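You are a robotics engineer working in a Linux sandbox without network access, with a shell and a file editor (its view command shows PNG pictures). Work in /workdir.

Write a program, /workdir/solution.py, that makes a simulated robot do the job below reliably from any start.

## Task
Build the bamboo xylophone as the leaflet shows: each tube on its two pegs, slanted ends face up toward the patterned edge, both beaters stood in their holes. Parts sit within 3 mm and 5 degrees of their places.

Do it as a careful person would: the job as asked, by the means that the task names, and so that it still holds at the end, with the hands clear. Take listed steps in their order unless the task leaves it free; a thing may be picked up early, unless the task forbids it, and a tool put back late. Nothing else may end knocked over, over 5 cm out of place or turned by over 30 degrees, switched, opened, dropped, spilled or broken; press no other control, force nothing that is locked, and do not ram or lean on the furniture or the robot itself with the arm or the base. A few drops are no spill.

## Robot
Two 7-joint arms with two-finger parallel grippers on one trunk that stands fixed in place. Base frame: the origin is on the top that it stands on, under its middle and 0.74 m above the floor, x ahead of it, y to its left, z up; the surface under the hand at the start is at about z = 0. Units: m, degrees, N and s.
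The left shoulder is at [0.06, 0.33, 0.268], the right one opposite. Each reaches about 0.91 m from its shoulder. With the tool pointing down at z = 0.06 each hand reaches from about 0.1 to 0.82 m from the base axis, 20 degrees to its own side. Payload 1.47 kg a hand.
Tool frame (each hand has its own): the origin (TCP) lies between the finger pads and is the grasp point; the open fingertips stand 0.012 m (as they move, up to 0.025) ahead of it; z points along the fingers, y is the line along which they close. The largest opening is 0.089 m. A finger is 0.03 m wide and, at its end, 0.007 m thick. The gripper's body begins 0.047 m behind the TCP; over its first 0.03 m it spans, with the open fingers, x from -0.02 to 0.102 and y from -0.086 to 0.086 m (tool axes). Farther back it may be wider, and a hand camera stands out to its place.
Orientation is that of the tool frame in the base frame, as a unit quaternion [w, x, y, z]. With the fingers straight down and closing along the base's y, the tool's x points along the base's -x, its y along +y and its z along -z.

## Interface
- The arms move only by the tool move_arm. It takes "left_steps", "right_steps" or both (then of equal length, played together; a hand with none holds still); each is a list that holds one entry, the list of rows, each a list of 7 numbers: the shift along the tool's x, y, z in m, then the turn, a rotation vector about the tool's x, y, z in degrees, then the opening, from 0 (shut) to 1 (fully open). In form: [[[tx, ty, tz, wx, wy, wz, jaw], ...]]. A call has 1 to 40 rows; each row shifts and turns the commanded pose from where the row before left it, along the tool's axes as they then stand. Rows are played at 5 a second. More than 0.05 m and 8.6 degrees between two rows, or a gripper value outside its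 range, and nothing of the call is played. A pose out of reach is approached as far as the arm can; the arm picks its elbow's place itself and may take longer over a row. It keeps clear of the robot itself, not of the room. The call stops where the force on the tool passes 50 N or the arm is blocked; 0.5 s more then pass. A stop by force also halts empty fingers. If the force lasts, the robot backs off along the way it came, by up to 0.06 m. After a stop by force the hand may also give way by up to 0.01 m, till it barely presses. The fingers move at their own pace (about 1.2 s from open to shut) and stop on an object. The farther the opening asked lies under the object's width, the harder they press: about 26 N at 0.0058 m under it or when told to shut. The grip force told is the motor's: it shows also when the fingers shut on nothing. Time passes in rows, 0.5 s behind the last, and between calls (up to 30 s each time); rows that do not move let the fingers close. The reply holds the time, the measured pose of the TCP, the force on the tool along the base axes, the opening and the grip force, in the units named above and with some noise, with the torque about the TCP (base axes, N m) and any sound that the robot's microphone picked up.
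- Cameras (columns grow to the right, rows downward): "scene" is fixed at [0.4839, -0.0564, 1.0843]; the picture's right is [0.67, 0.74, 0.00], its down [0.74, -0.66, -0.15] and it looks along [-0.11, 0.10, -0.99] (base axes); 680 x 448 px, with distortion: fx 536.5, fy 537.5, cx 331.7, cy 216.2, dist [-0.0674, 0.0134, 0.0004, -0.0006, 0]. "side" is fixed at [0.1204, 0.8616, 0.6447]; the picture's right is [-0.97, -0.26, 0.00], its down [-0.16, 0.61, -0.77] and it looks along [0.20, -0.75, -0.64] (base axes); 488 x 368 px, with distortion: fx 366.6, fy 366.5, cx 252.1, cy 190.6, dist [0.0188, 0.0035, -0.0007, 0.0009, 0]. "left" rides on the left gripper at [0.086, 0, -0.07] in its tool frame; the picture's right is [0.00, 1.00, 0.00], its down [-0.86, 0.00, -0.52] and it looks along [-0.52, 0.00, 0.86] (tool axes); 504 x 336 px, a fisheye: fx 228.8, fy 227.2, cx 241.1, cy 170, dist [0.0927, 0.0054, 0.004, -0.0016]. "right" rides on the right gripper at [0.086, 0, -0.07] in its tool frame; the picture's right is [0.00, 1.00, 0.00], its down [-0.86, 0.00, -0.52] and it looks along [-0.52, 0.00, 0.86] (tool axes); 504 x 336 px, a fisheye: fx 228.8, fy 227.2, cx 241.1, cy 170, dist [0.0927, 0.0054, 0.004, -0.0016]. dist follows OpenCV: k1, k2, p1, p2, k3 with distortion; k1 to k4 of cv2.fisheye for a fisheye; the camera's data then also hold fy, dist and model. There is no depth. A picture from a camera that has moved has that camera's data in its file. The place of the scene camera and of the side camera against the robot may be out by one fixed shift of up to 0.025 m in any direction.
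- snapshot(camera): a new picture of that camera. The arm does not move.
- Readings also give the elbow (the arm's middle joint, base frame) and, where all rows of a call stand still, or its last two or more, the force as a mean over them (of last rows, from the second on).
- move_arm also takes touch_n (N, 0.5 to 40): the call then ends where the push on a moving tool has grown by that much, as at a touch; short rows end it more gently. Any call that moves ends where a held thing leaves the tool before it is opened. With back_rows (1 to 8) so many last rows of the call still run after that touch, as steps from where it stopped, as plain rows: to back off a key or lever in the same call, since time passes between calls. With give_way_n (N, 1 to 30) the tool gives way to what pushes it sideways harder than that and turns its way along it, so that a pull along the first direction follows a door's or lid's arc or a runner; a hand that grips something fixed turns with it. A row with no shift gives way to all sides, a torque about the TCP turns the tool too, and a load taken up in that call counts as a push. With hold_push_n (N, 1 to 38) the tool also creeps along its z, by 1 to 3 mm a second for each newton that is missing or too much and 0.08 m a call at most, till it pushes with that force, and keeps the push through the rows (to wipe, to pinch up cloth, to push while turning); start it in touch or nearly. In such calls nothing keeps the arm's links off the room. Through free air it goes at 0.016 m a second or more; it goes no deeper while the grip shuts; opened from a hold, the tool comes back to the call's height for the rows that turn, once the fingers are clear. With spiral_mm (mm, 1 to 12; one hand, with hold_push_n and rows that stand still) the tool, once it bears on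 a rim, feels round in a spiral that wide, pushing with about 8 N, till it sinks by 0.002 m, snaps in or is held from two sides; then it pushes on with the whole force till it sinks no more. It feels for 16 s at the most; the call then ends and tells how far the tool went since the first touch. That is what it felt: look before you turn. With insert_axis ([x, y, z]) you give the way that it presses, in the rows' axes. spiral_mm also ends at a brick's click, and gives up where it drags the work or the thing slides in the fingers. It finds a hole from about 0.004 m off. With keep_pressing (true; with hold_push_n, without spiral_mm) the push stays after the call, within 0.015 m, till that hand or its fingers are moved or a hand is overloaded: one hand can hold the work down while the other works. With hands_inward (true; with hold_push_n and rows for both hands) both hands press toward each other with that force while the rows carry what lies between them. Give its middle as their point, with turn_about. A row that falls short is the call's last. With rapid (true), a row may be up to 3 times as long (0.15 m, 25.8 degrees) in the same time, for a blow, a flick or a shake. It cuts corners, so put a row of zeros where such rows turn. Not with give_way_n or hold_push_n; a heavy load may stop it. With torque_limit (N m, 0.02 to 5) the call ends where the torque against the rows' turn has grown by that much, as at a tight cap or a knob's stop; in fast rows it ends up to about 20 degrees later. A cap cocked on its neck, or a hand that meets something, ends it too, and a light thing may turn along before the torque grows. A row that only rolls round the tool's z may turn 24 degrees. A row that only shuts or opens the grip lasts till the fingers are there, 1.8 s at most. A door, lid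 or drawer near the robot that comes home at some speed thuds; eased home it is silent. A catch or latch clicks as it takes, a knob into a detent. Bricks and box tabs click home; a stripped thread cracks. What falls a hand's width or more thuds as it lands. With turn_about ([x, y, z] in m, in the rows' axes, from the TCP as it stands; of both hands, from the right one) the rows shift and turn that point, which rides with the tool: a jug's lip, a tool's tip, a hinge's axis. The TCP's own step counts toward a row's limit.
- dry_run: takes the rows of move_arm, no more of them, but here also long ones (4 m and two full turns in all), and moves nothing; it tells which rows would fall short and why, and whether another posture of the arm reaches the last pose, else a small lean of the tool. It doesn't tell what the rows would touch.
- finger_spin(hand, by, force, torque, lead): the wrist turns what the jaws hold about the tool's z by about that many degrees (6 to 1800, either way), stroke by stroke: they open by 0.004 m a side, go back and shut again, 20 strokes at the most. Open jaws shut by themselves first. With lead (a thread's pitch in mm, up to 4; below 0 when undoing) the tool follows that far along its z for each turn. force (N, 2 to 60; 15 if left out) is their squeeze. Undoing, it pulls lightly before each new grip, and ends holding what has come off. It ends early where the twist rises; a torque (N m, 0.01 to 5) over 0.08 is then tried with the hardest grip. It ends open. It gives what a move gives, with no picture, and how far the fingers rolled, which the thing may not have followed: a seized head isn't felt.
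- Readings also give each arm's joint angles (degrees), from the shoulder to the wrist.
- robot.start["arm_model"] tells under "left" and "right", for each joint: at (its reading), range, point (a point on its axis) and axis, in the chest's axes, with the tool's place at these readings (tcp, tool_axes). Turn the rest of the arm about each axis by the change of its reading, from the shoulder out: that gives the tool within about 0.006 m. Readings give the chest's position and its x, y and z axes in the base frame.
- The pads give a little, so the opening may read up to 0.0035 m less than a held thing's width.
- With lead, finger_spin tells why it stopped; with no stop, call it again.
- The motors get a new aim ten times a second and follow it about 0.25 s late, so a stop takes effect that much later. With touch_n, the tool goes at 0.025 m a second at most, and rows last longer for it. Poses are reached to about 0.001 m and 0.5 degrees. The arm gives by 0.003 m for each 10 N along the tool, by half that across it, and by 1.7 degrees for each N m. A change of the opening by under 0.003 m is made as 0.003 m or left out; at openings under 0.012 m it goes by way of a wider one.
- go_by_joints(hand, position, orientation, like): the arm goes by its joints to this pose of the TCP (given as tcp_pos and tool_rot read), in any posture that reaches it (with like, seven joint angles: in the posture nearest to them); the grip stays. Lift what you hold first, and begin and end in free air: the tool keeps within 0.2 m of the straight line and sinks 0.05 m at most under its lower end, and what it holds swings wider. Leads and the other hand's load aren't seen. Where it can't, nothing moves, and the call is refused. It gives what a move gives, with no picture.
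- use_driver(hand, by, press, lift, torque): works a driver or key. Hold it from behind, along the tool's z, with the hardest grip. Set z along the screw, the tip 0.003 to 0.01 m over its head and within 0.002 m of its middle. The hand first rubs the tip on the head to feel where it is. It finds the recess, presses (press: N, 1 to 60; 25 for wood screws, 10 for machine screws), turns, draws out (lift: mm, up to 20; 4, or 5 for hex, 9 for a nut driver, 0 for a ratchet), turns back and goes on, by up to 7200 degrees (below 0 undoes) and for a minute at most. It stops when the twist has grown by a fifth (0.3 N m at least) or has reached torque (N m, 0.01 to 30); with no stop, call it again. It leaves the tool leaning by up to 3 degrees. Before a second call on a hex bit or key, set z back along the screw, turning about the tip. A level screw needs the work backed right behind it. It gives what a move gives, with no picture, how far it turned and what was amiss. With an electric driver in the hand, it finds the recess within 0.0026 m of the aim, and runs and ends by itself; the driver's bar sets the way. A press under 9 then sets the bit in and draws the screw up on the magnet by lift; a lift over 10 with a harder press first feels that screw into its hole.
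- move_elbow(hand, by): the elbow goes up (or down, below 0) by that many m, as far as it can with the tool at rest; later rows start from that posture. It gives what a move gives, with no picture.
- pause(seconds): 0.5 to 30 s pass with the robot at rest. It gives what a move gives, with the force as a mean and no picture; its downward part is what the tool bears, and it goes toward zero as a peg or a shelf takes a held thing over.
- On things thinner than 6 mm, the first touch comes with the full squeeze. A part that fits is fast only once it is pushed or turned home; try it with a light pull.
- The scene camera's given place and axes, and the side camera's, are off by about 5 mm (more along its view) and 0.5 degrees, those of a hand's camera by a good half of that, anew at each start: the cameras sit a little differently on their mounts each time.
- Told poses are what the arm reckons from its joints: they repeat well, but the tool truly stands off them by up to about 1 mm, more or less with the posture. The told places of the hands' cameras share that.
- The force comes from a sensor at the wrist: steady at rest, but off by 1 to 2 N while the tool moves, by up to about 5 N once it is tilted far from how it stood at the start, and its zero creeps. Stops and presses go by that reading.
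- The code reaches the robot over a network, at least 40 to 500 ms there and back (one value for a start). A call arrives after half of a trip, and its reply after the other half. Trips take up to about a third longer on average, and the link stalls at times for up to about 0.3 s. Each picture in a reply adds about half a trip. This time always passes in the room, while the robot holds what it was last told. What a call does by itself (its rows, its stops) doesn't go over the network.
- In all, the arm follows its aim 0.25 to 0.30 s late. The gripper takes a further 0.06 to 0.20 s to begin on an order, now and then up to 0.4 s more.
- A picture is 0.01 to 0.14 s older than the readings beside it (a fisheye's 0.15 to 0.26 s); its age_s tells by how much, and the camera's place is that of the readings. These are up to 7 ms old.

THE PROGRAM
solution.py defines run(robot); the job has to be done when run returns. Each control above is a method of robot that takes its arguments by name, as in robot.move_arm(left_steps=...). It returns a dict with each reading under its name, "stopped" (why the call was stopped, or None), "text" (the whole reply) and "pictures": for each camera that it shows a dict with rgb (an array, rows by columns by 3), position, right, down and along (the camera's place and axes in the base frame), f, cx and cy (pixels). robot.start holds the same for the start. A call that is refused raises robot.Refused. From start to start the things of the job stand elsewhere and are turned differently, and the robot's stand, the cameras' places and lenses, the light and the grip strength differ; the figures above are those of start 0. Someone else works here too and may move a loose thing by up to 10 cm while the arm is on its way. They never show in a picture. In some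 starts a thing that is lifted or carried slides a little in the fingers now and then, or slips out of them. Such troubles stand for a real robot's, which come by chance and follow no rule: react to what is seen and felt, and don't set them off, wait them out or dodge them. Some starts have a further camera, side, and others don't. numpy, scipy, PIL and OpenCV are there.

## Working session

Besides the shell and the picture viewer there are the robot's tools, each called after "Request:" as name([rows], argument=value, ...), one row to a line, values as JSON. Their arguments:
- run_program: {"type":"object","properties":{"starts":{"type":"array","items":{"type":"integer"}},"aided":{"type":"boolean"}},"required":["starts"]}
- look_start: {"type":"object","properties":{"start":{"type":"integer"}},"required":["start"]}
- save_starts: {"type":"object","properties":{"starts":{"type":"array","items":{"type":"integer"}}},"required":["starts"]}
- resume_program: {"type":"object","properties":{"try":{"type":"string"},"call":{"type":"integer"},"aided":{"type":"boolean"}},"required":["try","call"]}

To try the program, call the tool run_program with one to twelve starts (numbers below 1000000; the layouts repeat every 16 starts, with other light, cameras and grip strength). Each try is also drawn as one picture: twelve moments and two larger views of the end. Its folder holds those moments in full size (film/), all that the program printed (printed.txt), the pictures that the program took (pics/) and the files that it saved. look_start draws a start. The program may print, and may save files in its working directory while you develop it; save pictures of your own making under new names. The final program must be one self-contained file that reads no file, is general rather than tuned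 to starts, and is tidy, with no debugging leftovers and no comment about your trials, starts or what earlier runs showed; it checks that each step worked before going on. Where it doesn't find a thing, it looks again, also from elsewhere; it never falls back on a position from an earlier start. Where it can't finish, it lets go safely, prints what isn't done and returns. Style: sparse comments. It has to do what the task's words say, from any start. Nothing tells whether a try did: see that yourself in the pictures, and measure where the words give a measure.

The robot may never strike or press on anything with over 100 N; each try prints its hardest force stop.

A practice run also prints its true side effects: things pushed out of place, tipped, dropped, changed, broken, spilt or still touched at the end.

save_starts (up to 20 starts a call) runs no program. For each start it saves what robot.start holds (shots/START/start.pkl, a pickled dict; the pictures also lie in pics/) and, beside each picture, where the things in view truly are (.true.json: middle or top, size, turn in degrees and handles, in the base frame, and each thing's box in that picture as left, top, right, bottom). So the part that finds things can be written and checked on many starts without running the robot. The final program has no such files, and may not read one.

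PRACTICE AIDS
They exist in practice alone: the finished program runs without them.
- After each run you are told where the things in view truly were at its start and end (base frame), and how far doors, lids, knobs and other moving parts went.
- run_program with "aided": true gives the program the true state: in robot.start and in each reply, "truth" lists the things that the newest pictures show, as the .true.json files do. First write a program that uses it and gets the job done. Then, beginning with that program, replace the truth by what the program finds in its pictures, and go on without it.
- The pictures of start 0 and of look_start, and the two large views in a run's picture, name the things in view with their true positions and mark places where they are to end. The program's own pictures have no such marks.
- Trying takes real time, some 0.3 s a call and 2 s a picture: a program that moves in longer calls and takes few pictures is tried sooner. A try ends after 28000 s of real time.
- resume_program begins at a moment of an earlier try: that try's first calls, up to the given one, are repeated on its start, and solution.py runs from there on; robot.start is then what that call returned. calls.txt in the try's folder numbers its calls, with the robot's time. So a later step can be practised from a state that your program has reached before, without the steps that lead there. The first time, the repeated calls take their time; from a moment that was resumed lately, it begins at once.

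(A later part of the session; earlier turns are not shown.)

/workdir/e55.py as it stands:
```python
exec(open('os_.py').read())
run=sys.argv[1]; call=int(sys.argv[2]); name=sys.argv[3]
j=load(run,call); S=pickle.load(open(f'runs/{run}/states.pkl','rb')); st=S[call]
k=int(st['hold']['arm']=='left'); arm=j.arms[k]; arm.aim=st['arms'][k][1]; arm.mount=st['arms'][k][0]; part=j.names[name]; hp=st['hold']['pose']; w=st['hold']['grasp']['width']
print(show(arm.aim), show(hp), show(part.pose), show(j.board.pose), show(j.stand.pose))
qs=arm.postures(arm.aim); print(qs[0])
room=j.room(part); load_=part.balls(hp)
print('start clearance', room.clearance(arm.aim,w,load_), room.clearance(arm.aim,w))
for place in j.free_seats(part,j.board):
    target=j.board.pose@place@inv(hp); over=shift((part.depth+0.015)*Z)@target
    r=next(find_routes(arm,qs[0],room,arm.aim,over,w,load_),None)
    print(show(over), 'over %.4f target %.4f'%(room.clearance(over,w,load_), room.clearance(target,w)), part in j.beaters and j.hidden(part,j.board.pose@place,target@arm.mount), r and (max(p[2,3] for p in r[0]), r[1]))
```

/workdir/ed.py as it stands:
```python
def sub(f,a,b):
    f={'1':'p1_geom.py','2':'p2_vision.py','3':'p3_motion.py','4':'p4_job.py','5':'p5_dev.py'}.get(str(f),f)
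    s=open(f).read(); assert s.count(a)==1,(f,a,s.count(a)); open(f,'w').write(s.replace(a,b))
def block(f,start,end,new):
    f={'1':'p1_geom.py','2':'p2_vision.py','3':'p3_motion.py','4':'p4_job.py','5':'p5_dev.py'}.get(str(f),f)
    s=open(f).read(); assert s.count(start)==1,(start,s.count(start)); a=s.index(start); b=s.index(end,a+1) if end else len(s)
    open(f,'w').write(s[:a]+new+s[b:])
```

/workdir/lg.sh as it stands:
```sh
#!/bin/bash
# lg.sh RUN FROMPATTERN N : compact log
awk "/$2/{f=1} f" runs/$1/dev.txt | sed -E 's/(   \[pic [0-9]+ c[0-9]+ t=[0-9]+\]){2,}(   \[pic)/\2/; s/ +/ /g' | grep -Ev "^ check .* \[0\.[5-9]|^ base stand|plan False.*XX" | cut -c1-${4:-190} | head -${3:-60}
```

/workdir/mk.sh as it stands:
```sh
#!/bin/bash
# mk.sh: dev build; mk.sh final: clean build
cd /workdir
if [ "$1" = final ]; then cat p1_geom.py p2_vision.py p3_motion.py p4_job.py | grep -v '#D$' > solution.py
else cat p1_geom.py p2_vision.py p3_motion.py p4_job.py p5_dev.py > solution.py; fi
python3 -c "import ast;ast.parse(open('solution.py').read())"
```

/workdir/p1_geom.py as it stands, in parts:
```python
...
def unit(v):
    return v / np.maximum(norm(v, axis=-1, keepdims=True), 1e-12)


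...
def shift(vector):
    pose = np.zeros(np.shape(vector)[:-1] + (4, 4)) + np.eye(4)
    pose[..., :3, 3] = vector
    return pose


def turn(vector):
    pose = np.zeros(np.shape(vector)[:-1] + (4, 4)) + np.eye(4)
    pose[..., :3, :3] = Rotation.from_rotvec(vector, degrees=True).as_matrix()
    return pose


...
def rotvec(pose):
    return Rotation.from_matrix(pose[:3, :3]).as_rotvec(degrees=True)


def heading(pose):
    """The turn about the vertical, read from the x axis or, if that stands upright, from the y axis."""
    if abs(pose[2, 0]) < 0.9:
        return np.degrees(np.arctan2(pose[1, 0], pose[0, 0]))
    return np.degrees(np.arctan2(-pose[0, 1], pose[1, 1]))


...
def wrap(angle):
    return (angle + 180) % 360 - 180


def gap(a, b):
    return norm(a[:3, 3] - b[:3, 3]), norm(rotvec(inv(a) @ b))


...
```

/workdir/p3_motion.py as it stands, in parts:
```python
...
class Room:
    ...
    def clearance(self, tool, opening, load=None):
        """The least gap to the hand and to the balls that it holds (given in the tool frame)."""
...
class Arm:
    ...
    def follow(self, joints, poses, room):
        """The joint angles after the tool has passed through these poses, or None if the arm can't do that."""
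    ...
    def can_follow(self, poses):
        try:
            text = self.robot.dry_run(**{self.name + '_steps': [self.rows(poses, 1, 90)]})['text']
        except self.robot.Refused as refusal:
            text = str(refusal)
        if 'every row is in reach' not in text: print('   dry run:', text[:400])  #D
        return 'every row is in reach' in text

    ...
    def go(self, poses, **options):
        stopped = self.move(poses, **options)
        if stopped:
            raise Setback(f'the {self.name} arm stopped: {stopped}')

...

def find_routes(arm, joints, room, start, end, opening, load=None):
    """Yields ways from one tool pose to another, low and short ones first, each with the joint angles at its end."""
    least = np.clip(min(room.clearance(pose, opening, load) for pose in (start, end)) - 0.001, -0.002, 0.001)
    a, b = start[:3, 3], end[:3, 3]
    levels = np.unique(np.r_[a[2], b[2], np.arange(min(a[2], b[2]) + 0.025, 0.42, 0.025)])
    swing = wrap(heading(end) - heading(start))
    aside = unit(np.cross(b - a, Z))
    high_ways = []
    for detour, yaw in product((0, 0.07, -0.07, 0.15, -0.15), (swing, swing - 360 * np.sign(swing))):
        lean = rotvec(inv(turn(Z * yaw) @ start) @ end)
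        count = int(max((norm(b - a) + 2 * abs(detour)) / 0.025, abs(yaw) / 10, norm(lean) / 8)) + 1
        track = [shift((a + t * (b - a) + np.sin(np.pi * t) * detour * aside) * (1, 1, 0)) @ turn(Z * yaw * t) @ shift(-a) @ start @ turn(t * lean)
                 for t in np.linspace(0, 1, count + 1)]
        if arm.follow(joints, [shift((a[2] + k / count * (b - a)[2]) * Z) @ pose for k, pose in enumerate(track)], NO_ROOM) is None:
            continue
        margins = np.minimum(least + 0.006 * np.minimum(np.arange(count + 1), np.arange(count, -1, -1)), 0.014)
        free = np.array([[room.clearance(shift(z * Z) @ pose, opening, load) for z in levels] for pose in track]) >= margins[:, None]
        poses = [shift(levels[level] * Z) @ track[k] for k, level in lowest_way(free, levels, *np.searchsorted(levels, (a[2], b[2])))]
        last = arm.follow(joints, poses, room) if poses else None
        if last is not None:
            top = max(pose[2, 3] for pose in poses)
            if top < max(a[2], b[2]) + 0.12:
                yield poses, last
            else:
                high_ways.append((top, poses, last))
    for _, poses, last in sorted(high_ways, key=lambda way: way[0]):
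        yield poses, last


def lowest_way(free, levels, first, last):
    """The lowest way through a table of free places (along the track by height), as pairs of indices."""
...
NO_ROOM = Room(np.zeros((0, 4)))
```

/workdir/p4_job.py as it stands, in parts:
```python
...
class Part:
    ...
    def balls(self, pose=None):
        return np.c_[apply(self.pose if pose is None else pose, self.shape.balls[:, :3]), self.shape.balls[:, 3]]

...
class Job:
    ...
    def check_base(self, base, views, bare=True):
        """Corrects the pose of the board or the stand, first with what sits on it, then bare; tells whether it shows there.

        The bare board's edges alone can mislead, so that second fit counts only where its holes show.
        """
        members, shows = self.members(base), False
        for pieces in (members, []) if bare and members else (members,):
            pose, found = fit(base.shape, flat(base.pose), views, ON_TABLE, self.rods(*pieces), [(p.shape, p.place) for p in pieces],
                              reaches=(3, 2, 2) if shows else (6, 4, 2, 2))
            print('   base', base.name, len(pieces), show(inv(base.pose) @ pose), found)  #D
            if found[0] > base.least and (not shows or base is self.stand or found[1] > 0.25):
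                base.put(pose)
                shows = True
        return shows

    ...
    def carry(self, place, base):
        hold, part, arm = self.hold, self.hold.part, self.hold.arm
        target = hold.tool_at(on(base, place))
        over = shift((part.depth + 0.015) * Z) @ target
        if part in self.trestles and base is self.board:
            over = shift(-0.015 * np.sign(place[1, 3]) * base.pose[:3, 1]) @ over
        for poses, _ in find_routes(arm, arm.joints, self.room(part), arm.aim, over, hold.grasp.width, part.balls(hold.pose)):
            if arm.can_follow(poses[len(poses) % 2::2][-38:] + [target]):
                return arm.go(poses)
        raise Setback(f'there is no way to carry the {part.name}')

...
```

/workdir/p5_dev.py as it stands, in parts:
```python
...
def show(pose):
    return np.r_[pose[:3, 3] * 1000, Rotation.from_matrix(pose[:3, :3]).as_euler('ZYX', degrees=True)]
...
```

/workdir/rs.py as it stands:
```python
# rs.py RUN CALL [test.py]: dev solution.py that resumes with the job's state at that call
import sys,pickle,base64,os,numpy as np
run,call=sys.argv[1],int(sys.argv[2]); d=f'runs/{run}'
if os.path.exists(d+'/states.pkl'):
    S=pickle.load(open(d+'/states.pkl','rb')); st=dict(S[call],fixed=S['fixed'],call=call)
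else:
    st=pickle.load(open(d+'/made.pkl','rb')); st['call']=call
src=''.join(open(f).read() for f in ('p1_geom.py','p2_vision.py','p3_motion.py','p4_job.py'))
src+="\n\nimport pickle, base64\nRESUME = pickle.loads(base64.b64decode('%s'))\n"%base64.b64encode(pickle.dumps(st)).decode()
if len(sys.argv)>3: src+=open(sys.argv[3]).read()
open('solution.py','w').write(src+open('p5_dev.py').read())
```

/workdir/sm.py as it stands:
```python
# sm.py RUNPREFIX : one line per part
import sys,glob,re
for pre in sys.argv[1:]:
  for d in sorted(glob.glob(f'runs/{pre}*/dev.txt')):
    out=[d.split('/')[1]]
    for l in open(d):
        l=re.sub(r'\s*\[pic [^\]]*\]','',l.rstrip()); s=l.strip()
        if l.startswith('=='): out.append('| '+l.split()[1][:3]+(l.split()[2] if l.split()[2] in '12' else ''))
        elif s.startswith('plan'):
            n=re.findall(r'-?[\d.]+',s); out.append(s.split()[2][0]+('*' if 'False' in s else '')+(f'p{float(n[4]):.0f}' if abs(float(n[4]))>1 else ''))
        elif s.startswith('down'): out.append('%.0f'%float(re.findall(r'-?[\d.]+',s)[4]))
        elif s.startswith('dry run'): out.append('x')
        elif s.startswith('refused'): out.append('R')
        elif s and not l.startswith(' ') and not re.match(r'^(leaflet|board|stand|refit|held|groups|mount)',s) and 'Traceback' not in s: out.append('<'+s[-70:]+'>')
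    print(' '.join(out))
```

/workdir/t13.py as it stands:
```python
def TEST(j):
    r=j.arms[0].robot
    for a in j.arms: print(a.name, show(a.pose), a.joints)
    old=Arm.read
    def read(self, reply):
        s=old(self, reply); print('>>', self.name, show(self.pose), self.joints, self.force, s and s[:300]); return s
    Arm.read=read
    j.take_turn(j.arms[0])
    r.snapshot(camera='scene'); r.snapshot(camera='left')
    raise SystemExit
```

```bash
cd /workdir && cat >> e55.py <<'E'
if len(sys.argv)>4:
    start,end,joints,opening,load=arm.aim,over,qs[0],w,load_
    for joints in qs[[0,10,30,60]]:
      least = np.clip(min(room.clearance(pose, opening, load) for pose in (start, end)) - 0.001, -0.002, 0.001)
      a, b = start[:3, 3], end[:3, 3]
      levels = np.unique(np.r_[a[2], b[2], np.arange(min(a[2], b[2]) + 0.025, 0.42, 0.025)])
      swing = wrap(heading(end) - heading(start)); aside = unit(np.cross(b - a, Z)); print(joints)
      for detour, yaw in product((0, 0.07, -0.07, 0.15, -0.15), (swing, swing - 360 * np.sign(swing))):
        lean = rotvec(inv(turn(Z * yaw) @ start) @ end)
        count = int(max((norm(b - a) + 2 * abs(detour)) / 0.025, abs(yaw) / 10, norm(lean) / 8)) + 1
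        track = [shift((a + t * (b - a) + np.sin(np.pi * t) * detour * aside) * (1, 1, 0)) @ turn(Z * yaw * t) @ shift(-a) @ start @ turn(t * lean) for t in np.linspace(0, 1, count + 1)]
        if arm.follow(joints, [shift((a[2] + k / count * (b - a)[2]) * Z) @ pose for k, pose in enumerate(track)], NO_ROOM) is None: print(detour,yaw,'no follow'); continue
        margins = np.minimum(least + 0.006 * np.minimum(np.arange(count + 1), np.arange(count, -1, -1)), 0.014)
        C=np.array([[room.clearance(shift(z * Z) @ pose, opening, load) for z in levels] for pose in track]); free=C>=margins[:,None]
        poses = [shift(levels[level] * Z) @ track[k] for k, level in lowest_way(free, levels, *np.searchsorted(levels, (a[2], b[2])))]
        print(detour,yaw,len(poses),poses and max(p[2,3] for p in poses), poses and arm.follow(joints,poses,room), poses and arm.follow(joints,poses,NO_ROOM), (C[-4:,np.searchsorted(levels,b[2])]*1000).round(1))
E
python3 e55.py 040_start53 222 "purple tube" v | cut -c1-220
```

```text
[ 107.89 -224.87   66.21   16.7    15.02  171.72] [  -0.84    0.02   24.76 -179.18  -14.34  176.87] [ 102.44 -230.62   43.04 -161.94   -0.73    4.85] [433.34 -11.33   0.39 173.69  -0.09   0.02] [ 338.62 -281.6     0.11 -
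[ 68.44  24.45  14.22 118.06  16.32  28.73  85.  ]
start clearance 0.012706415480867095 0.012706415480867095
[503.65 -26.07 133.52 -96.29  14.35 176.88] over 0.0041 target 0.0032 False None
[ 68.44  24.45  14.22 118.06  16.32  28.73  85.  ]
0 -112.9892732829489 0 [] [] [] [5.3 3.5 5.4 4.1]
0 247.0107267170511 no follow
0.07 -112.9892732829489 0 [] [] [] [-8.3 -7.2 -0.1  4.1]
0.07 247.0107267170511 no follow
-0.07 -112.9892732829489 0 [] [] [] [-1.1  4.5 11.2  4.1]
-0.07 247.0107267170511 no follow
0.15 -112.9892732829489 no follow
0.15 247.0107267170511 no follow
-0.15 -112.9892732829489 0 [] [] [] [ 3.2  5.8 11.3  4.1]
-0.15 247.0107267170511 no follow
[ 60.3   25.53  22.49 118.35   9.17  27.96  90.  ]
0 -112.9892732829489 0 [] [] [] [5.3 3.5 5.4 4.1]
0 247.0107267170511 no follow
0.07 -112.9892732829489 0 [] [] [] [-8.3 -7.2 -0.1  4.1]
0.07 247.0107267170511 no follow
-0.07 -112.9892732829489 0 [] [] [] [-1.1  4.5 11.2  4.1]
-0.07 247.0107267170511 no follow
0.15 -112.9892732829489 no follow
0.15 247.0107267170511 no follow
-0.15 -112.9892732829489 0 [] [] [] [ 3.2  5.8 11.3  4.1]
-0.15 247.0107267170511 no follow
[ 44.79  29.76  38.15 118.39  -7.87  27.87 102.  ]
0 -112.9892732829489 0 [] [] [] [5.3 3.5 5.4 4.1]
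0 247.0107267170511 no follow
0.07 -112.9892732829489 0 [] [] [] [-8.3 -7.2 -0.1  4.1]
0.07 247.0107267170511 no follow
-0.07 -112.9892732829489 0 [] [] [] [-1.1  4.5 11.2  4.1]
-0.07 247.0107267170511 no follow
0.15 -112.9892732829489 no follow
0.15 247.0107267170511 no follow
-0.15 -112.9892732829489 0 [] [] [] [ 3.2  5.8 11.3  4.1]
-0.15 247.0107267170511 no follow
[120.12  31.41 -41.62 114.54  54.03  42.36  61.  ]
0 -112.9892732829489 0 [] [] [] [5.3 3.5 5.4 4.1]
0 247.0107267170511 no follow
0.07 -112.9892732829489 0 [] [] [] [-8.3 -7.2 -0.1  4.1]
0.07 247.0107267170511 no follow
-0.07 -112.9892732829489 0 [] [] [] [-1.1  4.5 11.2  4.1]
-0.07 247.0107267170511 no follow
0.15 -112.9892732829489 no follow
0.15 247.0107267170511 no follow
-0.15 -112.9892732829489 0 [] [] [] [ 3.2  5.8 11.3  4.1]
-0.15 247.0107267170511 no follow
```

```bash
cd /workdir && python3 sm.py 035 039 | cut -c1-300; ./lg.sh 040_start58 "== trestle 2" 60 170
```

```text
035_start27 | tre1 r 0 | tre2 l 1 | pin lp-15 0 | pur l -0 | blu l -0 | tea l -0 | gre l 0 | yel r -0 | ora r 0 | red rp15 <the red tube is not where it was; looking again> | red r 0 | bea1 r 1 | bea2 r 0 <The xylophone is built.>
035_start28 | tre1 r 1 | tre2 r 1 | pin r x lp-15 0 | pur r -0 | blu r 0 | tea l 0 | gre l 0 | yel l 0 | ora l 0 | red lp15 0 | bea1 l 0 | bea2 l -0 <The xylophone is built.>
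035_start29 | tre1 r 1 | tre2 r 1 | pin lp15 20 -0 | pur r -0 | blu rp-15 0 | tea l -0 | gre l -0 | yel r -0 | ora l -0 | red l -0 | bea1 l 0 <the beater 1 leans> | bea1 l 0 | bea2 l -1 <The xylophone is built.>
035_start30 | tre1 r 1 | tre2 r 1 | pin l <the pink tube is not where it was; looking again> | pin | pin l -1 | pur l 1 | blu lp15 0 | tea l 0 | gre l x lp-15 0 | yel lp15 0 | ora lp30 12 19 -1 | red lp15 0 | bea1 l 0 | bea2 l 1 <The xylophone is built.>
035_start31 | tre1 r 0 | tre2 r 11 11 11 1 | pin l 0 | pur lp15 1 | blu r -0 | tea l 0 | gre l <the green tube is not where it was; looking again> | gre r 1 | yel r 1 | ora l -0 | red r 1 | bea1 rp15 -0 | bea2 r 0 <The xylophone is built.>
035_start32 | tre1 r 1 | tre2 r 1 | pin r 1 | pur lp15 x l x lp-30 x rp15 1 | blu r 0 | tea l 0 | gre l -0 | yel l 0 | ora l 0 | red r -0 | bea1 r -0 | bea2 r 0 <the beater 2 leans> | bea2 r -0 <the beater 2 leans> | bea2 r -0 <The xylophone is built.>
035_start33 | tre1 r 0 | tre2 r 1 | pin l 1 | pur l 1 | blu r 0 | tea l 0 | gre l -0 | yel r 0 | ora lp15 -0 | red lp15 0 | bea1 l 0 | bea2 l 0 <the beater 1 leans> | bea1 l -0 <the beater 1 leans> | bea1 l 1 <The xylophone is built.>
035_start34 | tre1 r 1 | tre2 r 1 | pin r 19 -0 | pur l 1 | blu r 0 | tea lp15 -0 | gre l 0 | yel l 1 | ora l 0 | red r 0 | bea1 r 0 | bea2 r 0 <The xylophone is built.>
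035_start35 | tre1 r 1 | tre2 r 1 | pin l -0 | pur lp-15 1 | blu l <the blue tube is not where it was; looking again> | blu l 0 | tea l 0 | gre l 0 | yel l -0 | ora lp15 0 | red l 0 | bea1 l 1 | bea2 l 0 <The xylophone is built.>
035_start36 | tre1 r 1 | tre2 r 1 | pin r -1 | pur rp30 20 -0 | blu l -0 | tea r 0 | gre r 1 | yel l 1 | ora r x r* x r* | ora r 1 | red r 0 | bea1 r 0 | bea2 r -0 <The xylophone is built.>
035_start37 | tre1 r 1 | tre2 l 1 | pin r -0 | pur r*p30 | pur l 1 | blu l 0 | tea l 0 | gre l 0 | yel r -0 | ora l 0 | red r -0 | bea1 r -0 | bea2 r 0 <The xylophone is built.>
035_start38 | tre1 r 1 | tre2 r 1 | pin rp15 x lp30 21 4 | pur l 1 | blu l 0 | tea l -0 | gre l -0 | yel r -0 | ora l -0 | red lp15 0 | bea1 l 0 <the beater 1 leans> | bea1 l -0 | bea2 l 0 <The xylophone is built.>
039_start39 | tre1 r 1 | tre2 l 1 | pin r -1 | pur l x lp15 1 | blu l 0 | tea lp15 -0 | gre l <the green tube is not where it was; looking again> | gre r -0 | yel r -0 | ora lp15 4 | red l -0 | bea1 l 1 | bea2 l 0 <the beater 2 leans> | bea2 l -0 <The xylophone is built.>
039_start40 | tre1 r 1 | tre2 r 1 | pin lp30 1 | pur l 1 | blu r x r x lp15 -0 | tea l 1 | gre l 0 | yel r <the yellow tube is not where it was; looking again> | yel r -0 | ora l -0 | red l -0 | bea1 lp15 15 0 | bea2 l <there is no way to carry the beater 2; looking again> 14 14 0 | bea2 l 1 <The xy
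039_start41 | tre1 r 0 | tre2 r 1 | pin l 0 | pur lp15 x l x rp30 0 | blu r 0 | tea rp-15 x rp30 x rp-15 x lp30 1 | gre l 1 | yel l 1 | ora r 1 | red rp15 0 | bea1 r 0 | bea2 r 0 <The xylophone is built.>
039_start42 | tre1 r 1 | tre2 r 1 | pin r -0 | pur lp15 x rp30 1 | blu l 0 | tea r -0 | gre rp30 20 19 -0 | yel l -0 | ora l -0 | red l -0 | bea1 r 0 | bea2 r 0 <the beater 2 leans> | bea2 r 0 <the beater 2 leans> | bea2 r 0 <the beater 2 leans> | bea2 r 0 <the beater 2 leans> | bea2 r -0 <the beate
039_start43 | tre1 r 1 | tre2 l 1 | pin l 1 | pur l -0 | blu l 0 | tea l 0 | gre l 0 | yel r 0 | ora r 0 | red rp15 -0 | bea1 r -0 | bea2 r 0 <the beater 2 leans> | bea2 r -1 <the beater 2 leans> | bea2 r 1 <The xylophone is built.>
039_start44 | tre1 r 1 | tre2 r 1 | pin r x lp-15 -0 | pur r -0 | blu r 0 | tea l 1 | gre l -0 | yel l 0 | ora l 0 | red lp15 -0 | bea1 l -0 | bea2 l 1 <The xylophone is built.>
039_start45 | tre1 r 1 | tre2 r 1 | pin lp15 -0 | pur r -0 | blu rp-15 -0 | tea l -0 | gre l -0 | yel r -0 | ora l -0 | red l -0 | bea1 l -0 | bea2 l -1 <The xylophone is built.>
039_start46 | tre1 r 1 | tre2 r 1 | pin l 1 | pur l 1 | blu l -0 | tea l 0 | gre l 0 | yel lp15 -0 | ora lp30 -1 | red l 0 | bea1 l -0 | bea2 l -0 <the beater 2 leans> | bea2 l -0 <The xylophone is built.>
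039_start47 | tre1 r 10 1 | tre2 r 2 | pin l -0 | pur lp15 2 | blu r 0 | tea l 0 | gre l 0 | yel r 1 | ora l 0 | red r 0 | bea1 r -0 <the beater 1 leans> | bea1 r -0 | bea2 r -0 <The xylophone is built.>
039_start48 | tre1 r 1 | tre2 r 1 | pin r 0 | pur lp15 1 | blu r <the blue tube is not where it was; looking again> | blu r* | blu r 0 | tea l -0 | gre l 0 | yel l -0 | ora l -0 | red r -0 | bea1 r -0 | bea2 r 12 -0 <The xylophone is built.>
039_start49 | tre1 r 1 | tre2 r 0 | pin l <the pink tube is not where it was; looking again> | pin l 0 | pur l 1 | blu r 0 | tea l -0 | gre l -0 | yel r -0 | ora lp15 -0 | red lp15 -0 | bea1 l 0 | bea2 l -0 <The xylophone is built.>
039_start50 | tre1 r 1 | tre2 r 1 | pin r x lp15 -0 | pur l 1 | blu r 0 | tea lp15 0 | gre l x l 1 | yel l 1 | ora l 1 | red r 1 | bea1 r 0 <the beater 1 leans> | bea1 r -0 | bea2 r -0 <the beater 2 leans> | bea2 r 0 <The xylophone is built.>
== trestle 2 196.8 112.2
 options 9 9
 plan True right [ -0. 0. 14.98 180. 0. 180. ] 0.75 [ -43.44 -35.62 -0.26 125.2 -0.19 90.4 -113. ] [-48.22 -5.06 59.15 139.54 6.38 43.15 -5.23] height 0.24
 [pic 27 c118 t=208] check trestle 2 [-1.46 -0.04 0.11 0.03 -0.11 0.48] [0.9 0.62 0.79] [0.47 1.38 0.11]
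 [pic 28 c121 t=212] check trestle 2 [ 0.18 -0.31 0.34 0.12 -0.16 0.2 ] [0.84 0.62 0.65] [-0.35 -0.06 0.34]
 at pick [-0.33 0.26 -0.4 -0.14 -0.23 0.09] [-1. 0.9 0.3]
 gripped 0.0112 [-1. 0.9 0.3] [-0.27 0.13 -0.41 -0.14 -0.23 0.09]
 [pic 29 c128 t=221] held [-0.22 -0.24 0.09 0.09 0.37 -0.13] [0.79 0.57 0.55] 0.0112
 [pic 30 c132 t=230] held [-0.05 -0.37 0.29 -0.37 -0.18 -0.93] [0.59 0.55 0.45] 0.0112
 base board 1 [ 0.38 0.66 -0.13 0.02 -0.05 -0.06] [0.8 0.68 0.85]
 base board 0 [-0.32 -0.24 -0.18 -0.03 -0.01 0.11] [0.85 0.84 0. ]
 align [ -2.19 -16.03 28.37 -0.22 0.16 -0.9 ]
 [pic 31 c135 t=234] held [ 0.07 0.05 -0.03 0.12 0.07 0.2 ] [0.63 0.55 0.45] 0.0112
 base board 1 [ 0.43 0.13 0.23 0.06 -0.05 -0.1 ] [0.79 0.62 0.9 ]
 base board 0 [-0.54 -0.35 -0.13 -0.02 0.01 0.09] [0.86 0. 0. ]
 align [-0.58 0.28 18.45 -0.15 0.2 0.09]
 down 0.0 0.0 [ 0.29 -0.21 12.85] [-1.3 0.7 0.5] stopped in row 5 (right hand): the force on the tool changed by as much as was a
 [pic 32 c139 t=239] held [ 0.06 -0.21 -0.02 -0.22 -0.13 -0.54] [0.6 0.57 0.42] 0.0112
 is at [-0.44 -0.53 12.83 -0.38 0.08 -0.46]
 [pic 33 c142 t=243] held [ 0.01 0.13 -0.25 0.12 -0.08 0.16] [0.58 0.56 0.52] 0.0112
 base board 1 [-0. -0.04 -0.08 0.01 0.01 0.02] [0.81 0.58 0.87]
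 base board 0 [-0.72 -0.37 -0.06 -0.05 -0.01 0.08] [0.87 0. 0. ]
 align [ 0.35 -0.5 26.55 -0.26 -0.01 -0.32]
 [pic 34 c145 t=246] held [-0.07 -0.11 0.34 -0.12 0.05 -0.18] [0.6 0.6 0.45] 0.0112
 base board 1 [ 0.09 0.11 0.04 -0.06 0.02 -0.01] [0.8 0.62 0.87]
 base board 0 [-0.39 -0.36 -0.15 -0.03 -0. 0.09] [0.86 0. 0. ]
 align [ 0.07 -0.95 18.35 0.15 0.01 -0.49]
 down 0.0 0.0 [-0.32 0.32 12.94] [-1. 1. 0.5] stopped in row 4 (right hand): the force on the tool changed by as much as was a
 [pic 35 c149 t=251] held [-0.11 -0.06 -0.04 -0.09 -0.25 -0.32] [0.64 0.57 0.42] 0.0112
 is at [ 0.14 -0.97 13.01 0.06 -0.17 -0.34]
 [pic 36 c152 t=255] held [ 0.13 0.21 -0.24 0.26 0.15 0.53] [0.62 0.59 0.52] 0.0112
 base board 1 [-0.14 -0.18 -0.04 0.03 -0.02 0. ] [0.8 0.62 0.9 ]
 base board 0 [-0.53 -0.43 -0.07 -0.04 -0.02 0.09] [0.87 0. 0. ]
 align [ 0.55 1.06 26.9 0.29 -0. 0.2 ]
 [pic 37 c155 t=259] held [-0.11 -0.16 0.27 -0.19 -0.19 -0.44] [0.65 0.6 0.52] 0.0112
 base board 1 [-0.16 0.01 0.05 0.1 0.02 -0.01] [0.79 0.63 0.92]
 base board 0 [-0.77 -0.3 -0.07 -0.03 0.01 0.09] [0.86 0. 0. ]
 align [ 0.34 -0.74 18.23 -0.36 -0.28 -0.7 ]
 down 0.0013 0.0 [ 0.54 -0.21 12.52] [-0.9 0.8 0.4] stopped in row 4 (right hand): the force on the tool changed by as much as was a
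 [pic 38 c159 t=264] held [-0.04 -0.05 -0.02 -0.04 -0.04 -0.05] [0.62 0.57 0.48] 0.0112
 is at [ 1.27 0. 12.51 0.06 -0.38 -0.18]
 [pic 39 c162 t=268] held [ 0.06 0. -0.07 -0.07 0.03 -0.02] [0.57 0.62 0.55] 0.0112
 base board 1 [-0.06 0.27 -0.17 -0.06 0.03 0.03] [0.81 0.61 0.92]
 base board 0 [-1.12 -0.38 0.02 -0.1 -0.06 0.07] [0.89 0. 0. ]
 align [ 1.6 0.03 27.09 -0.06 0.19 -0.07]
 [pic 40 c165 t=271] held [-0.02 0.03 -0.14 0.07 -0.01 -0.06] [0.62 0.61 0.45] 0.0112
 base board 1 [ 0.36 -0.27 0.27 -0.04 -0.04 -0.04] [0.79 0.62 0.87]
 base board 0 [-0.87 -0.25 -0.14 -0.02 0.01 0.1 ] [0.86 0. 0. ]
 align [-0.51 0.66 18.3 0.05 0.21 -0.08]
 down -0.0013 0.0 [ 0.16 -0.74 12.69] [-1.1 0.7 0.1] stopped in row 5 (right hand): the force on the tool changed by as much as was a
 [pic 41 c169 t=276] held [0.09 0.33 0.14 0.42 0.06 0.96] [0.62 0.58 0.52] 0.0112
 is at [-1.57 2.22 12.95 0.47 0.16 0.87]
 [pic 42 c172 t=280] held [-0.01 -0.17 -0.1 -0.16 -0.03 -0.38] [0.58 0.55 0.55] 0.0112
 base board 1 [-0.11 0.05 -0.06 0.01 0.02 0.01] [0.79 0.6 0.9 ]
 base board 0 [-0.57 -0.48 -0.1 -0.12 -0.04 0.09] [0.85 0. 0. ]
 align [-1.02 0.66 26.8 0.18 0.32 0.84]
 [pic 43 c175 t=284] held [ 0.02 -0.09 0.14 -0.11 -0.1 -0.14] [0.64 0.58 0.42] 0.0112
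 base board 1 [-0.08 0.2 -0.1 -0.04 -0.02 0.02] [0.8 0.6 0.9]
 base board 0 [-0.66 -0.24 -0.12 0. 0.01 0.07] [0.86 0. 0. ]
 align [ 0.19 0.06 18.41 -0.36 0.17 0.32]
```

```bash
cd /workdir && cat > ed1.py <<'E'
from ed import *
sub(4,'''        The bare board's edges alone can mislead, so that second fit counts only where its holes show.
''','''        Its bare edges can mislead, so the second fit may take it far only where its holes show.
''')
sub(4,'''            if found[0] > base.least and (not shows or base is self.stand or found[1] > 0.25):
''','''            if found[0] > base.least and (not shows or found[1] > 0.25 or gap(base.pose, pose)[0] < 0.0017):
''')
sub(3,'''def find_routes(arm, joints, room, start, end, opening, load=None):''','''def find_routes(arm, joints, room, start, end, opening, load, slack=0):''')
sub(3,'''np.arange(count, -1, -1)), 0.014)
''','''np.arange(count, -1, -1)), 0.014) - slack
''')
sub(4,'''        for poses, _ in find_routes(arm, arm.joints, self.room(part), arm.aim, over, hold.grasp.width, part.balls(hold.pose)):
            if arm.can_follow(poses[len(poses) % 2::2][-38:] + [target]):
                return arm.go(poses)
''','''        for slack in (0, 0.005):
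            for poses, _ in find_routes(arm, arm.joints, self.room(part), arm.aim, over, hold.grasp.width, part.balls(hold.pose), slack):
                if arm.can_follow(poses[len(poses) % 2::2][-38:] + [target]):
                    return arm.go(poses)
''')
E
python3 ed1.py; ./mk.sh; sed -i 's/arm.aim,over,w,load_),None)/arm.aim,over,w,load_,0.005),None)/' e55.py; python3 e55.py 040_start53 222 "purple tube" | tail -1; python3 e55.py 040_start40 486 "beater 2" | tail -8 | cut -c1-160; ./lg.sh 040_start52 "== beater 2" 150 150 | grep -v "check .* tube" | sed -n 28,110p
```

```text
[503.65 -26.07 133.52 -96.29  14.35 176.88] over 0.0041 target 0.0032 False (np.float64(0.19121115573859968), array([ 36.33,  33.05,   8.05,  86.11, -14.5 ,  73.06, -46.62]))
[446.03 -14.9  160.64  90.56   2.57 179.68] over 0.0067 target 0.0080 True (np.float64(0.2606399208207001), array([ 62.26,  12.64, -22.35, 114.33,   8.22,  52.3
[445.13 -15.18 160.64 135.56   2.65 179.65] over 0.0038 target 0.0053 True None
[ 444.7   -16.01  160.64 -179.44    2.72  179.68] over 0.0023 target 0.0036 True (np.float64(0.23563666994688495), array([  40.38,   11.48,    2.5 ,  114.67,   
[ 444.97  -16.9   160.64 -134.44    2.75  179.75] over -0.0004 target -0.0005 False (np.float64(0.26063581176389083), array([ 44.78,  12.97,  -1.84, 112.22,  -2
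[445.8  -17.34 160.64 -89.44   2.72 179.83] over -0.0047 target -0.0061 False (np.float64(0.26063630013692046), array([ 48.38,  14.37,  -6.14, 109.98,  -0.43,  
[446.69 -17.06 160.64 -44.43   2.65 179.86] over -0.0170 target -0.0170 False None
[447.13 -16.24 160.64   0.56   2.57 179.83] over -0.0096 target -0.0109 False None
[446.86 -15.34 160.64  45.56   2.54 179.76] over 0.0002 target 0.0003 True (np.float64(0.2606404091937297), array([ 58.53,  13.56, -19.  , 112.32,   8.38,  55.0
the beater 2 leans
== beater 2 803.9 575.5
 options 80 384
 plan True right [ -0. 0. 18.2 135. 0. 180. ] 0.02 [ 35.36 -23.35 0.8 115.71 -2. 91.47 -78. ] [ 35.16 -23.54 -1.03 151.59 -0.61 51.84 -79.49] height 0
 [pic 111 c527 t=814] check beater 2 [ 0. 0. -0. 0. -0.27 -0.15] [0.67 0.89 0. ] [-0.35 0.4 -0.02]
 [pic 112 c530 t=818] check beater 2 [-0. -0. 0. 0. 0.15 0.06] [0.67 0.89 0. ] [ 0.2 -0.19 0.01]
 at pick [ 0.08 0.55 0.49 -0.01 -0.16 0.04] [ 0.1 0.3 -0.1]
 gripped 0.0161 [ 0.2 0.3 -0.1] [ 0.07 0.54 0.39 -0.01 -0.16 0.04]
 [pic 113 c537 t=826] held [ 0.11 -0.13 0. -0.2 -0.04 0.19] [0.8 0.8 0.62] 0.0161
 [pic 114 c541 t=829] held [ 0.02 -0.02 0. -0.02 0.13 0.02] [0.85 0.73 0.62] 0.0161
 base board 11 [-0.4 0.12 0.16 0.06 0.05 0.05] [0.86 0.77 0.62]
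 base board 0 [ 0.69 0.12 -1.33 0.4 -0.03 -0.05] [0.57 0.82 0. ]
 align [-0.14 1.68 29.73 -0.32 0.05 0.38]
 [pic 115 c544 t=832] held [-0. -0.08 0. 0.06 -0.13 -0.06] [0.87 0.67 0.5 ] 0.0156
 base board 11 [-0.71 -0.4 1.19 -0.44 0.04 0.05] [0.81 0.68 0.67]
 base board 0 [ 1.06 -0.45 -1.23 0.21 -0.04 -0.04] [0.57 0.8 0. ]
 align [ 0.81 -0.35 19.57 0.42 -0.34 -0.19]
 down 0.0 0.0 [-0.04 0.26 12.96] [-0.2 0.2 -0.4] stopped in row 5 (right hand): the force on the tool changed by as much as was a
 felt 16.789591345539247 16.789591345539247
 [pic 116 c548 t=837] held [ 0.02 -0.03 -0. -0. 0.38 0. ] [0.84 0.8 0.25] 0.0156
 is at [ 0.13 0.77 13.06 -0.09 -0.07 0.22]
 [pic 117 c551 t=840] held [-0.07 -0.02 0. 0.02 0.33 -0.02] [0.87 0.8 0.62] 0.0156
 base board 11 [-1.04 0.59 1.27 -0.12 0.06 0.02] [0.87 0.8 0.61]
 base board 0 [ 0.63 -0.49 -1.16 0.15 -0.04 -0.04] [0.57 0.84 0. ]
 align [ 0.73 -0.77 28.98 -0.11 0.27 -0.18]
 [pic 118 c554 t=843] held [ 0.06 0.07 0. -0.05 -0.09 0.05] [0.87 0.8 0.62] 0.0156
 base board 11 [-0.84 0.43 1.1 -0.18 0.05 0.05] [0.83 0.71 0.68]
 base board 0 [ 1.05 -0.11 -1.2 0.48 -0.06 -0.03] [0.57 0.77 0. ]
 align [-0.47 -0.35 20.75 -0.4 0.27 -0.31]
 down 0.0 0.0 [ 0.96 -0.52 14.75] [ 0.2 0.6 -0.4] stopped in row 4 (right hand): the force on the tool changed by as much as was a
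 felt 18.596464394256575 18.0
 [pic 119 c558 t=848] held [ 0.01 -0.07 0. 0.03 0.22 -0.02] [0.87 0.8 0.25] 0.0156
 is at [ 0.99 -1.18 14.26 0.01 0.27 -0.31]
 [pic 120 c561 t=851] held [-0.03 -0.08 0. 0.05 0.37 -0.04] [0.87 0.8 0.62] 0.0156
 base board 11 [-0.65 0.17 1.48 -0.47 0. 0.04] [0.86 0.76 0.68]
 base board 0 [ 0.76 -0.42 -1.46 0.24 0. -0.05] [0.57 0.82 0. ]
 align [ 0.21 -0.15 28.26 0.34 -0.06 0.35]
 [pic 121 c564 t=854] held [-0.01 -0. 0. 0.01 -0.03 -0.01] [0.87 0.73 0.38] 0.0156
 base board 11 [-0.78 0.73 1.15 -0.25 0.03 0.04] [0.82 0.65 0.69]
 base board 0 [ 1.03 0.06 -1.21 0.52 -0.04 -0.03] [0.57 0.77 0. ]
 align [ 0.07 0.07 20.05 0.06 -0.37 0.02]
 down 0.0013 0.0 [ 0.53 0.36 14.54] [0.3 0.2 0.2] stopped in row 5 (right hand): the force on the tool changed by as much as was a
 felt 18.3395787546233 18.0
 [pic 122 c568 t=859] held [ 0.07 -0. -0. -0.06 0.19 0.06] [0.87 0.75 0.12] 0.0156
 is at [ 1.26 -1.23 14.11 0.06 -0.37 0.02]
 [pic 123 c571 t=862] held [-0.03 0.03 -0. -0.05 -0.09 0.05] [0.85 0.81 0.62] 0.0156
 base board 11 [-1.24 -0.35 1.25 -0.56 0.04 0.02] [0.86 0.72 0.65]
 base board 0 [ 0.69 -0.41 -1.21 0.25 -0.04 -0.03] [0.57 0.84 0. ]
 align [ 0.98 -2.13 28.18 0.37 0.02 -0.35]
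 [pic 124 c574 t=865] held [ 0.07 0.04 -0. -0.01 0.04 0.01] [0.87 0.8 0.38] 0.0156
 base board 11 [-0.81 0.64 1.19 -0.3 0.05 0.05] [0.86 0.57 0.71]
 base board 0 [ 0.89 0.23 -1.33 0.76 -0.07 -0.03] [0.57 0.75 0. ]
 align [-1.11 -0.17 19.99 -0.6 0.31 0.17]
 down -0.0013 0.0 [-0.02 0.31 14.3 ] [-0.1 0.1 0.2] stopped in row 5 (right hand): the force on the tool changed by as much as was a
 felt 17.960897660982656 17.960897660982656
 [pic 125 c578 t=869] held [-0.02 0. -0. -0.02 -0.32 0.01] [0.87 0.8 0.62] 0.0156
 is at [-2.08 0.59 14.21 -0.2 -0.01 -0.09]
 [pic 126 c581 t=873] held [-0.01 0.01 -0. -0.01 0.4 0.01] [0.87 0.8 0.62] 0.0156
 base board 11 [-0.85 -0.44 1.42 -0.78 0.03 0.02] [0.84 0.75 0.6 ]
 base board 0 [ 0.53 -1. -1.33 -0.09 -0.02 -0.03] [0.57 0.82 0. ]
 align [-1.71 -0.35 28.32 0.68 -0.01 -0.1 ]
 [pic 127 c584 t=876] held [-0.01 0.05 -0. -0.02 -0.03 0.02] [0.87 0.73 0.5 ] 0.0156
 base board 11 [-0.45 1.18 1.24 0.03 0.04 0.05] [0.84 0.67 0.61]
 base board 0 [ 1.13 0.04 -1.28 0.56 -0.04 -0.04] [0.57 0.77 0. ]
 align [-0.52 -0.44 19.98 -0.32 -0.03 -0.04]
 down 0.0 0.0013 [-1.07 -0.85 0.27] [-0.1 0. 0.3] stopped in row 14 (right hand): the force on the tool changed by as much as was 
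 felt 4.002310465826546 4.0
 [pic 128 c588 t=882] held [-0.02 -0.12 0. -0.02 -0.57 0.02] [0. 0.73 0. ] 0.0156
 is at [ 1.07 -1.37 0.3 0.18 -0.39 -0.58]
 [pic 129 c591 t=885] held [-0.01 0.09 0. -0.02 -0.38 0.01] [0. 0.8 0. ] 0.0156
 base board 11 [-1.09 -0.05 1.23 -0.42 0.04 0.06] [0.84 0.26 0.71]
 base board 0 [-0. -0.21 -1. 0.27 -0.01 -0.09] [0.57 0. 0. ]
 align [ 0.81 -5.11 1.04 0.59 -0.1 -1.96]
 corner [-0.91 1.51 0. ] [-1.26 0.83 -0. ] [1.8 1. 0.7]
 [pic 130 c596 t=892] base board 12 [-0.28 -0.17 -0.02 -0.12 -0. -0.01] [0.73 0.29 0.63]
 base board 0 [ 0. -0.11 -0.98 0.23 -0.01 -0.07] [0.67 0. 0. ]
the beater 2 leans
== beater 2 891.5 575.5
 options 80 384
 plan True right [ -0. 0. 18.2 180. 0. 180. ] 0.01 [ 34.64 -33.35 0.38 124.49 -1.01 85.74 -124. ] [ 34.73 -23.61 -0.74 151.62 -0.32 51.92 -124.77] hei
 [pic 131 c604 t=901] check beater 2 [ 0. -0. -0. 0. 0.15 0.24] [0.67 0.89 0. ] [ 0.1 -0.49 -0. ]
 [pic 132 c607 t=906] check beater 2 [ 0. -0. -0. 0. -0.05 -0.03] [0.67 0.89 0. ] [-0.07 0.08 -0. ]
 at pick [-0.36 0.32 -0.04 0.1 -0.12 0.09] [-0.3 0.2 -0.3]
```

```bash
cd /workdir && ./lg.sh 040_start56 "== beater 1" 75 150 | grep -v "check .* tube"
```

```text
== beater 1 658.0 752.8
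 options 22 256
 plan True left [ -0. -6.52 21.22 -90. 15. -180. ] 1.68 [ 60.51 11.63 -2.29 81.61 -11.69 80.87 -119. ] [ 56.35 0.84 -6.05 130.37 -17.74 40.6 -116.25] 
 [pic 102 c479 t=764] check beater 1 [ 0. 0. -0. 0. -0.1 -0.14] [0.67 0.89 0. ] [ 0.24 0.18 -0. ]
 [pic 103 c482 t=768] check beater 1 [-0. 0. 0. 0. -0.08 -0.22] [0.67 0.89 0. ] [ 0.38 0.15 -0.01]
 at pick [ 0.02 0.31 0.3 0.07 -0.04 0.18] [ 0.7 1.1 -0.5]
 gripped 0.016 [ 0.6 1.1 -0.3] [ 0.14 0.31 0.37 0.07 -0.04 0.18]
 [pic 104 c489 t=776] held [-0.26 -0.16 0. -0.13 -7.44 0.13] [0.87 0.8 0. ] 0.016
 [pic 105 c493 t=780] held [-0.21 0.12 0.33 -0.44 -5.17 0.31] [0.87 0.67 0.56] 0.016
 base board 10 [ 1.05 -0.02 0.25 -0.07 -0.11 -0.01] [0.83 0.42 0.75]
 base board 0 [-0.08 0.76 -0.59 0.01 0.03 0.03] [0.87 0.84 0. ]
 align [ 0.98 11.2 30.2 0.5 -0.58 5.1 ]
 [pic 106 c496 t=783] held [ 0. -0.13 -0. 0.07 1.86 -0.06] [0.85 0.81 0.44] 0.016
 base board 10 [ 0.07 -0.68 0.47 0.11 -0.02 -0.05] [0.83 0. 0.74]
 base board 0 [-0.15 0.61 -0.58 -0.14 0.08 0.01] [0.86 0. 0. ]
 align [-0.13 -5.02 20.07 -0. 0.06 -1.99]
 down 0.0 0.0 [ 0.35 0.06 13.38] [0.5 0.8 0.1] stopped in row 5 (left hand): the force on the tool changed by as much as was as
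 felt 17.712821366813753 17.712821366813753
 [pic 107 c500 t=787] held [ 0. -0. -0. -0.01 -0.61 0.01] [0.87 0.81 0.67] 0.016
 is at [-0.58 1.19 13.37 -0.09 0.27 0.45]
 [pic 108 c503 t=790] held [-0. -0.02 -0. 0.13 3.76 -0.11] [0.85 0.69 0.67] 0.016
 base board 10 [-0.27 -0.37 -0.02 -0.19 0.03 0.02] [0.83 0.64 0.72]
 base board 0 [-0.12 0.34 -0.65 -0.05 0.03 0.03] [0.9 0.64 0. ]
 align [-0.97 -5.45 29.66 0.06 0.07 -2.92]
 [pic 109 c506 t=793] held [ 0.01 0.09 0.36 -0.18 -3.62 0.12] [0.87 0.75 0.67] 0.016
 base board 10 [ 0.17 -0.11 0.72 0.11 -0.06 -0.04] [0.82 0.53 0.72]
 base board 0 [-0.12 0.49 -0.56 -0.01 0.05 0.03] [0.87 0.58 0. ]
 align [ 0.18 7.31 19.77 0.09 -0.44 3.7 ]
 down 0.0 0.0 [ 0.34 0.51 13.41] [0.7 0.8 0.3] stopped in row 6 (left hand): the force on the tool changed by as much as was as
 felt 17.348044785663667 17.348044785663667
 [pic 110 c510 t=798] held [-0.01 -0.08 -0. 0.16 0.58 -0.12] [0.84 0.75 0.44] 0.016
 is at [-0.04 -0.7 13.43 0.12 -0.09 -0.58]
 [pic 111 c513 t=801] held [-0.01 0.07 0.77 -0.07 -3.76 0.02] [0.85 0.81 0.44] 0.016
 base board 10 [ 0.42 -0.75 0.55 0.03 -0.02 -0.02] [0.82 0. 0.72]
 base board 0 [-0.11 0.76 -0.55 -0.12 0.03 0.01] [0.87 0. 0. ]
 align [ 0.46 5.55 28.06 0.18 -0.21 3.15]
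 [pic 112 c516 t=804] held [ 0.08 -0.07 -0.78 0.12 7.61 -0.05] [0.84 0.62 0.67] 0.016
 base board 10 [-0.1 0.49 0.08 0.07 -0.05 -0. ] [0.84 0. 0.67]
 base board 0 [-0.03 0.79 -0.6 -0.1 0.09 0. ] [0.76 0. 0. ]
 align [ 0.14 -15.69 21.61 -0.38 -0.02 -7.56]
 down 0.0013 0.0 [-0.07 -0.58 13.01] [ 0.7 1. -0.1] stopped in row 7 (left hand): the force on the tool changed by as much as was as
 felt 17.405630512976366 17.405630512976366
 [pic 113 c520 t=809] held [ 0. -0.01 -0. 0.08 -0.11 -0.05] [0.75 0.56 0.67] 0.016
 is at [-0.28 0.57 12.9 -0.13 0.12 0.04]
 [pic 114 c523 t=812] held [ 0.14 0.11 -0. -0.13 -0.01 0.08] [0.89 0.47 0.67] 0.016
 base board 10 [ 0.11 -0.32 0.01 -0.02 0.02 -0.02] [0.82 0.53 0.74]
 base board 0 [-0.05 0.7 -0.58 0.01 0.05 0.04] [0.87 0.74 0. ]
 align [-0.31 1.12 29.69 -0.12 0.04 0.06]
 [pic 115 c526 t=815] held [-0.05 0.04 -0. -0.05 0.03 0.03] [0.84 0.47 0.67] 0.016
 base board 10 [-0.09 -0.69 0.44 -0.01 -0.06 -0.04] [0.82 0.77 0.71]
 base board 0 [-0.19 0.32 -0.6 -0.1 0.06 0.05] [0.87 0.79 0. ]
 align [-0.38 -0.53 20.29 -0.02 -0.02 0.05]
 down -0.0013 0.0 [-0.64 0.12 13.69] [0.5 1.2 0.2] stopped in row 5 (left hand): the force on the tool changed by as much as was as
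 felt 17.53202678535603 17.53202678535603
 [pic 116 c530 t=819] held [-0.01 -0.13 -0. 0.08 0.32 -0.05] [0.84 0.56 0.67] 0.016
 is at [-0.15 -2.47 13.7 -0.02 0.08 -0.27]
 [pic 117 c533 t=823] held [ 0.09 0.17 0. -0.04 -0.31 0.02] [0.85 0.47 0.67] 0.016
 base board 10 [ 0.25 -0.35 0.55 0.1 -0.06 -0.05] [0.81 0.42 0.7 ]
 base board 0 [-0.06 0.73 -0.52 -0.07 0.07 0.03] [0.87 0.74 0. ]
 align [-0.45 -1.29 28.68 -0.05 0.04 0.02]
 [pic 118 c536 t=825] held [-0. -0.07 -0. 0.04 0.23 -0.03] [0.78 0.47 0.67] 0.016
 base board 10 [ 0.06 -0.74 0.55 0.07 -0.06 -0.03] [0.81 0.67 0.66]
 base board 0 [-0.14 0.52 -0.52 -0.05 0.04 0.04] [0.87 0.79 0. ]
 align [-0.86 -0.81 20.08 -0.07 0.08 -0.2 ]
 down 0.0 0.0013 [ 0.37 -0.12 13.51] [ 0.5 1.2 -0.1] stopped in row 6 (left hand): the force on the tool changed by as much as was as
 felt 17.369059769696964 17.369059769696964
 [pic 119 c540 t=830] held [-0.09 -0.04 -0. 0.12 0.11 -0.07] [0.85 0.53 0.67] 0.016
 is at [-1.49 -0.26 13.56 -0.07 0.21 -0.3 ]
 [pic 120 c543 t=833] held [ 0.08 0.06 -0. -0.07 0.03 0.04] [0.85 0.47 0.67] 0.016
 base board 10 [ 0.21 -0.25 0.7 -0.01 -0.07 -0.03] [0.82 0.53 0.7 ]
 base board 0 [-0.08 0.8 -0.52 -0.04 0.04 0.03] [0.87 0.84 0. ]
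 align [-1.52 0.26 28.7 -0.05 -0.13 -0.09]
 [pic 121 c546 t=836] held [-0.08 -0.01 -0. 0.01 0.13 -0.01] [0.82 0.47 0.67] 0.016
 base board 10 [ 0.1 -0.78 0.28 0.19 -0.02 -0.06] [0.83 0.64 0.68]
 base board 0 [-0.15 0.46 -0.54 -0.08 0.07 0.04] [0.87 0.79 0. ]
```

```bash
cd /workdir && python3 rs.py 040_start58 300 t13.py
```

```text
(no output)
```

Request:
resume_program(try="040_start58", call=300)

```text
start 58: the program ran to its end; ended at 496 s after 6 calls; force stops 0; side effects: none; picture: runs/042_start58/film.png
truly, at the start (base frame, m): xylophone board middle [0.455, -0.213, 0.009], turned -175.0 degrees; trestle middle [0.269, -0.531, 0.07], turned -111.0 degrees; beater middle [0.314, -0.415, 0.063], turned -111.0 degrees; trestle middle [0.314, -0.548, 0.07], turned -111.0 degrees; beater middle [0.359, -0.432, 0.063], turned -111.0 degrees; pink banded bamboo tube middle [0.176, 0.056, 0.009], turned -138.0 degrees; purple banded bamboo tube middle [0.22, -0.337, 0.009], turned 95.0 degrees; blue banded bamboo tube middle [0.158, -0.122, 0.009], turned 1.0 degrees; teal banded bamboo tube middle [0.186, 0.2, 0.009], turned -139.0 degrees; green banded bamboo tube middle [0.052, -0.497, 0.009], turned -163.0 degrees; yellow banded bamboo tube middle [0.417, -0.061, 0.009], turned 86.0 degrees; orange banded bamboo tube middle [0.343, 0.073, 0.009], turned -97.0 degrees; red banded bamboo tube middle [0.348, 0.013, 0.009], turned -92.0 degrees; grooved post middle [0.715, -0.025, 0.073], turned 90.0 degrees; xylophone leaflet middle [0.559, 0.18, 0.133], turned -90.0 degrees; grooved post middle [0.715, 0.015, 0.073], turned 90.0 degrees
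truly, at the end (base frame, m): xylophone board middle [0.455, -0.214, 0.009], turned -175.0 degrees; trestle middle [0.458, -0.253, 0.07], turned -169.0 degrees; beater middle [0.314, -0.415, 0.063], turned -111.0 degrees; trestle middle [0.451, -0.174, 0.07], turned 178.0 degrees; beater middle [0.359, -0.432, 0.063], turned -111.0 degrees; pink banded bamboo tube middle [0.554, -0.206, 0.066], turned -175.0 degrees; purple banded bamboo tube middle [0.526, -0.208, 0.074], turned -175.0 degrees; blue banded bamboo tube middle [0.498, -0.211, 0.082], turned -175.0 degrees; teal banded bamboo tube middle [0.186, 0.2, 0.009], turned -139.0 degrees; green banded bamboo tube middle [0.052, -0.497, 0.009], turned -163.0 degrees; yellow banded bamboo tube middle [0.417, -0.061, 0.009], turned 86.0 degrees; orange banded bamboo tube middle [0.343, 0.073, 0.009], turned -97.0 degrees; red banded bamboo tube middle [0.348, 0.013, 0.009], turned -92.0 degrees
right [   0.6  -800.    449.8   -96.81    0.01 -179.84] [-98.3   4.6   1.2  74.4   0.  100.9  -0.4]
left [ 498.6  -210.4   152.3    94.94    0.15 -179.67] [ 60.2  56.2 -21.6  46.9  18.4  79.5 139.1]
>> left [ 412.9  -105.6   369.5    94.78   -0.01 -179.68] [ 69.3  20.7 -25.4  68.7   8.9  92.7 140.6] [-0.3 -0.6 -0.4] None
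>> left [ -0.2  799.7  450.3   97.13   0.01 179.84] [-93.1   4.6  -4.6  74.4   0.5 100.9  -0.5] [-0.1 -0.2  0.3] None
cpu 0 pics 0
```

```bash
cd /workdir && ./mk.sh
```

```text
(no output)
```

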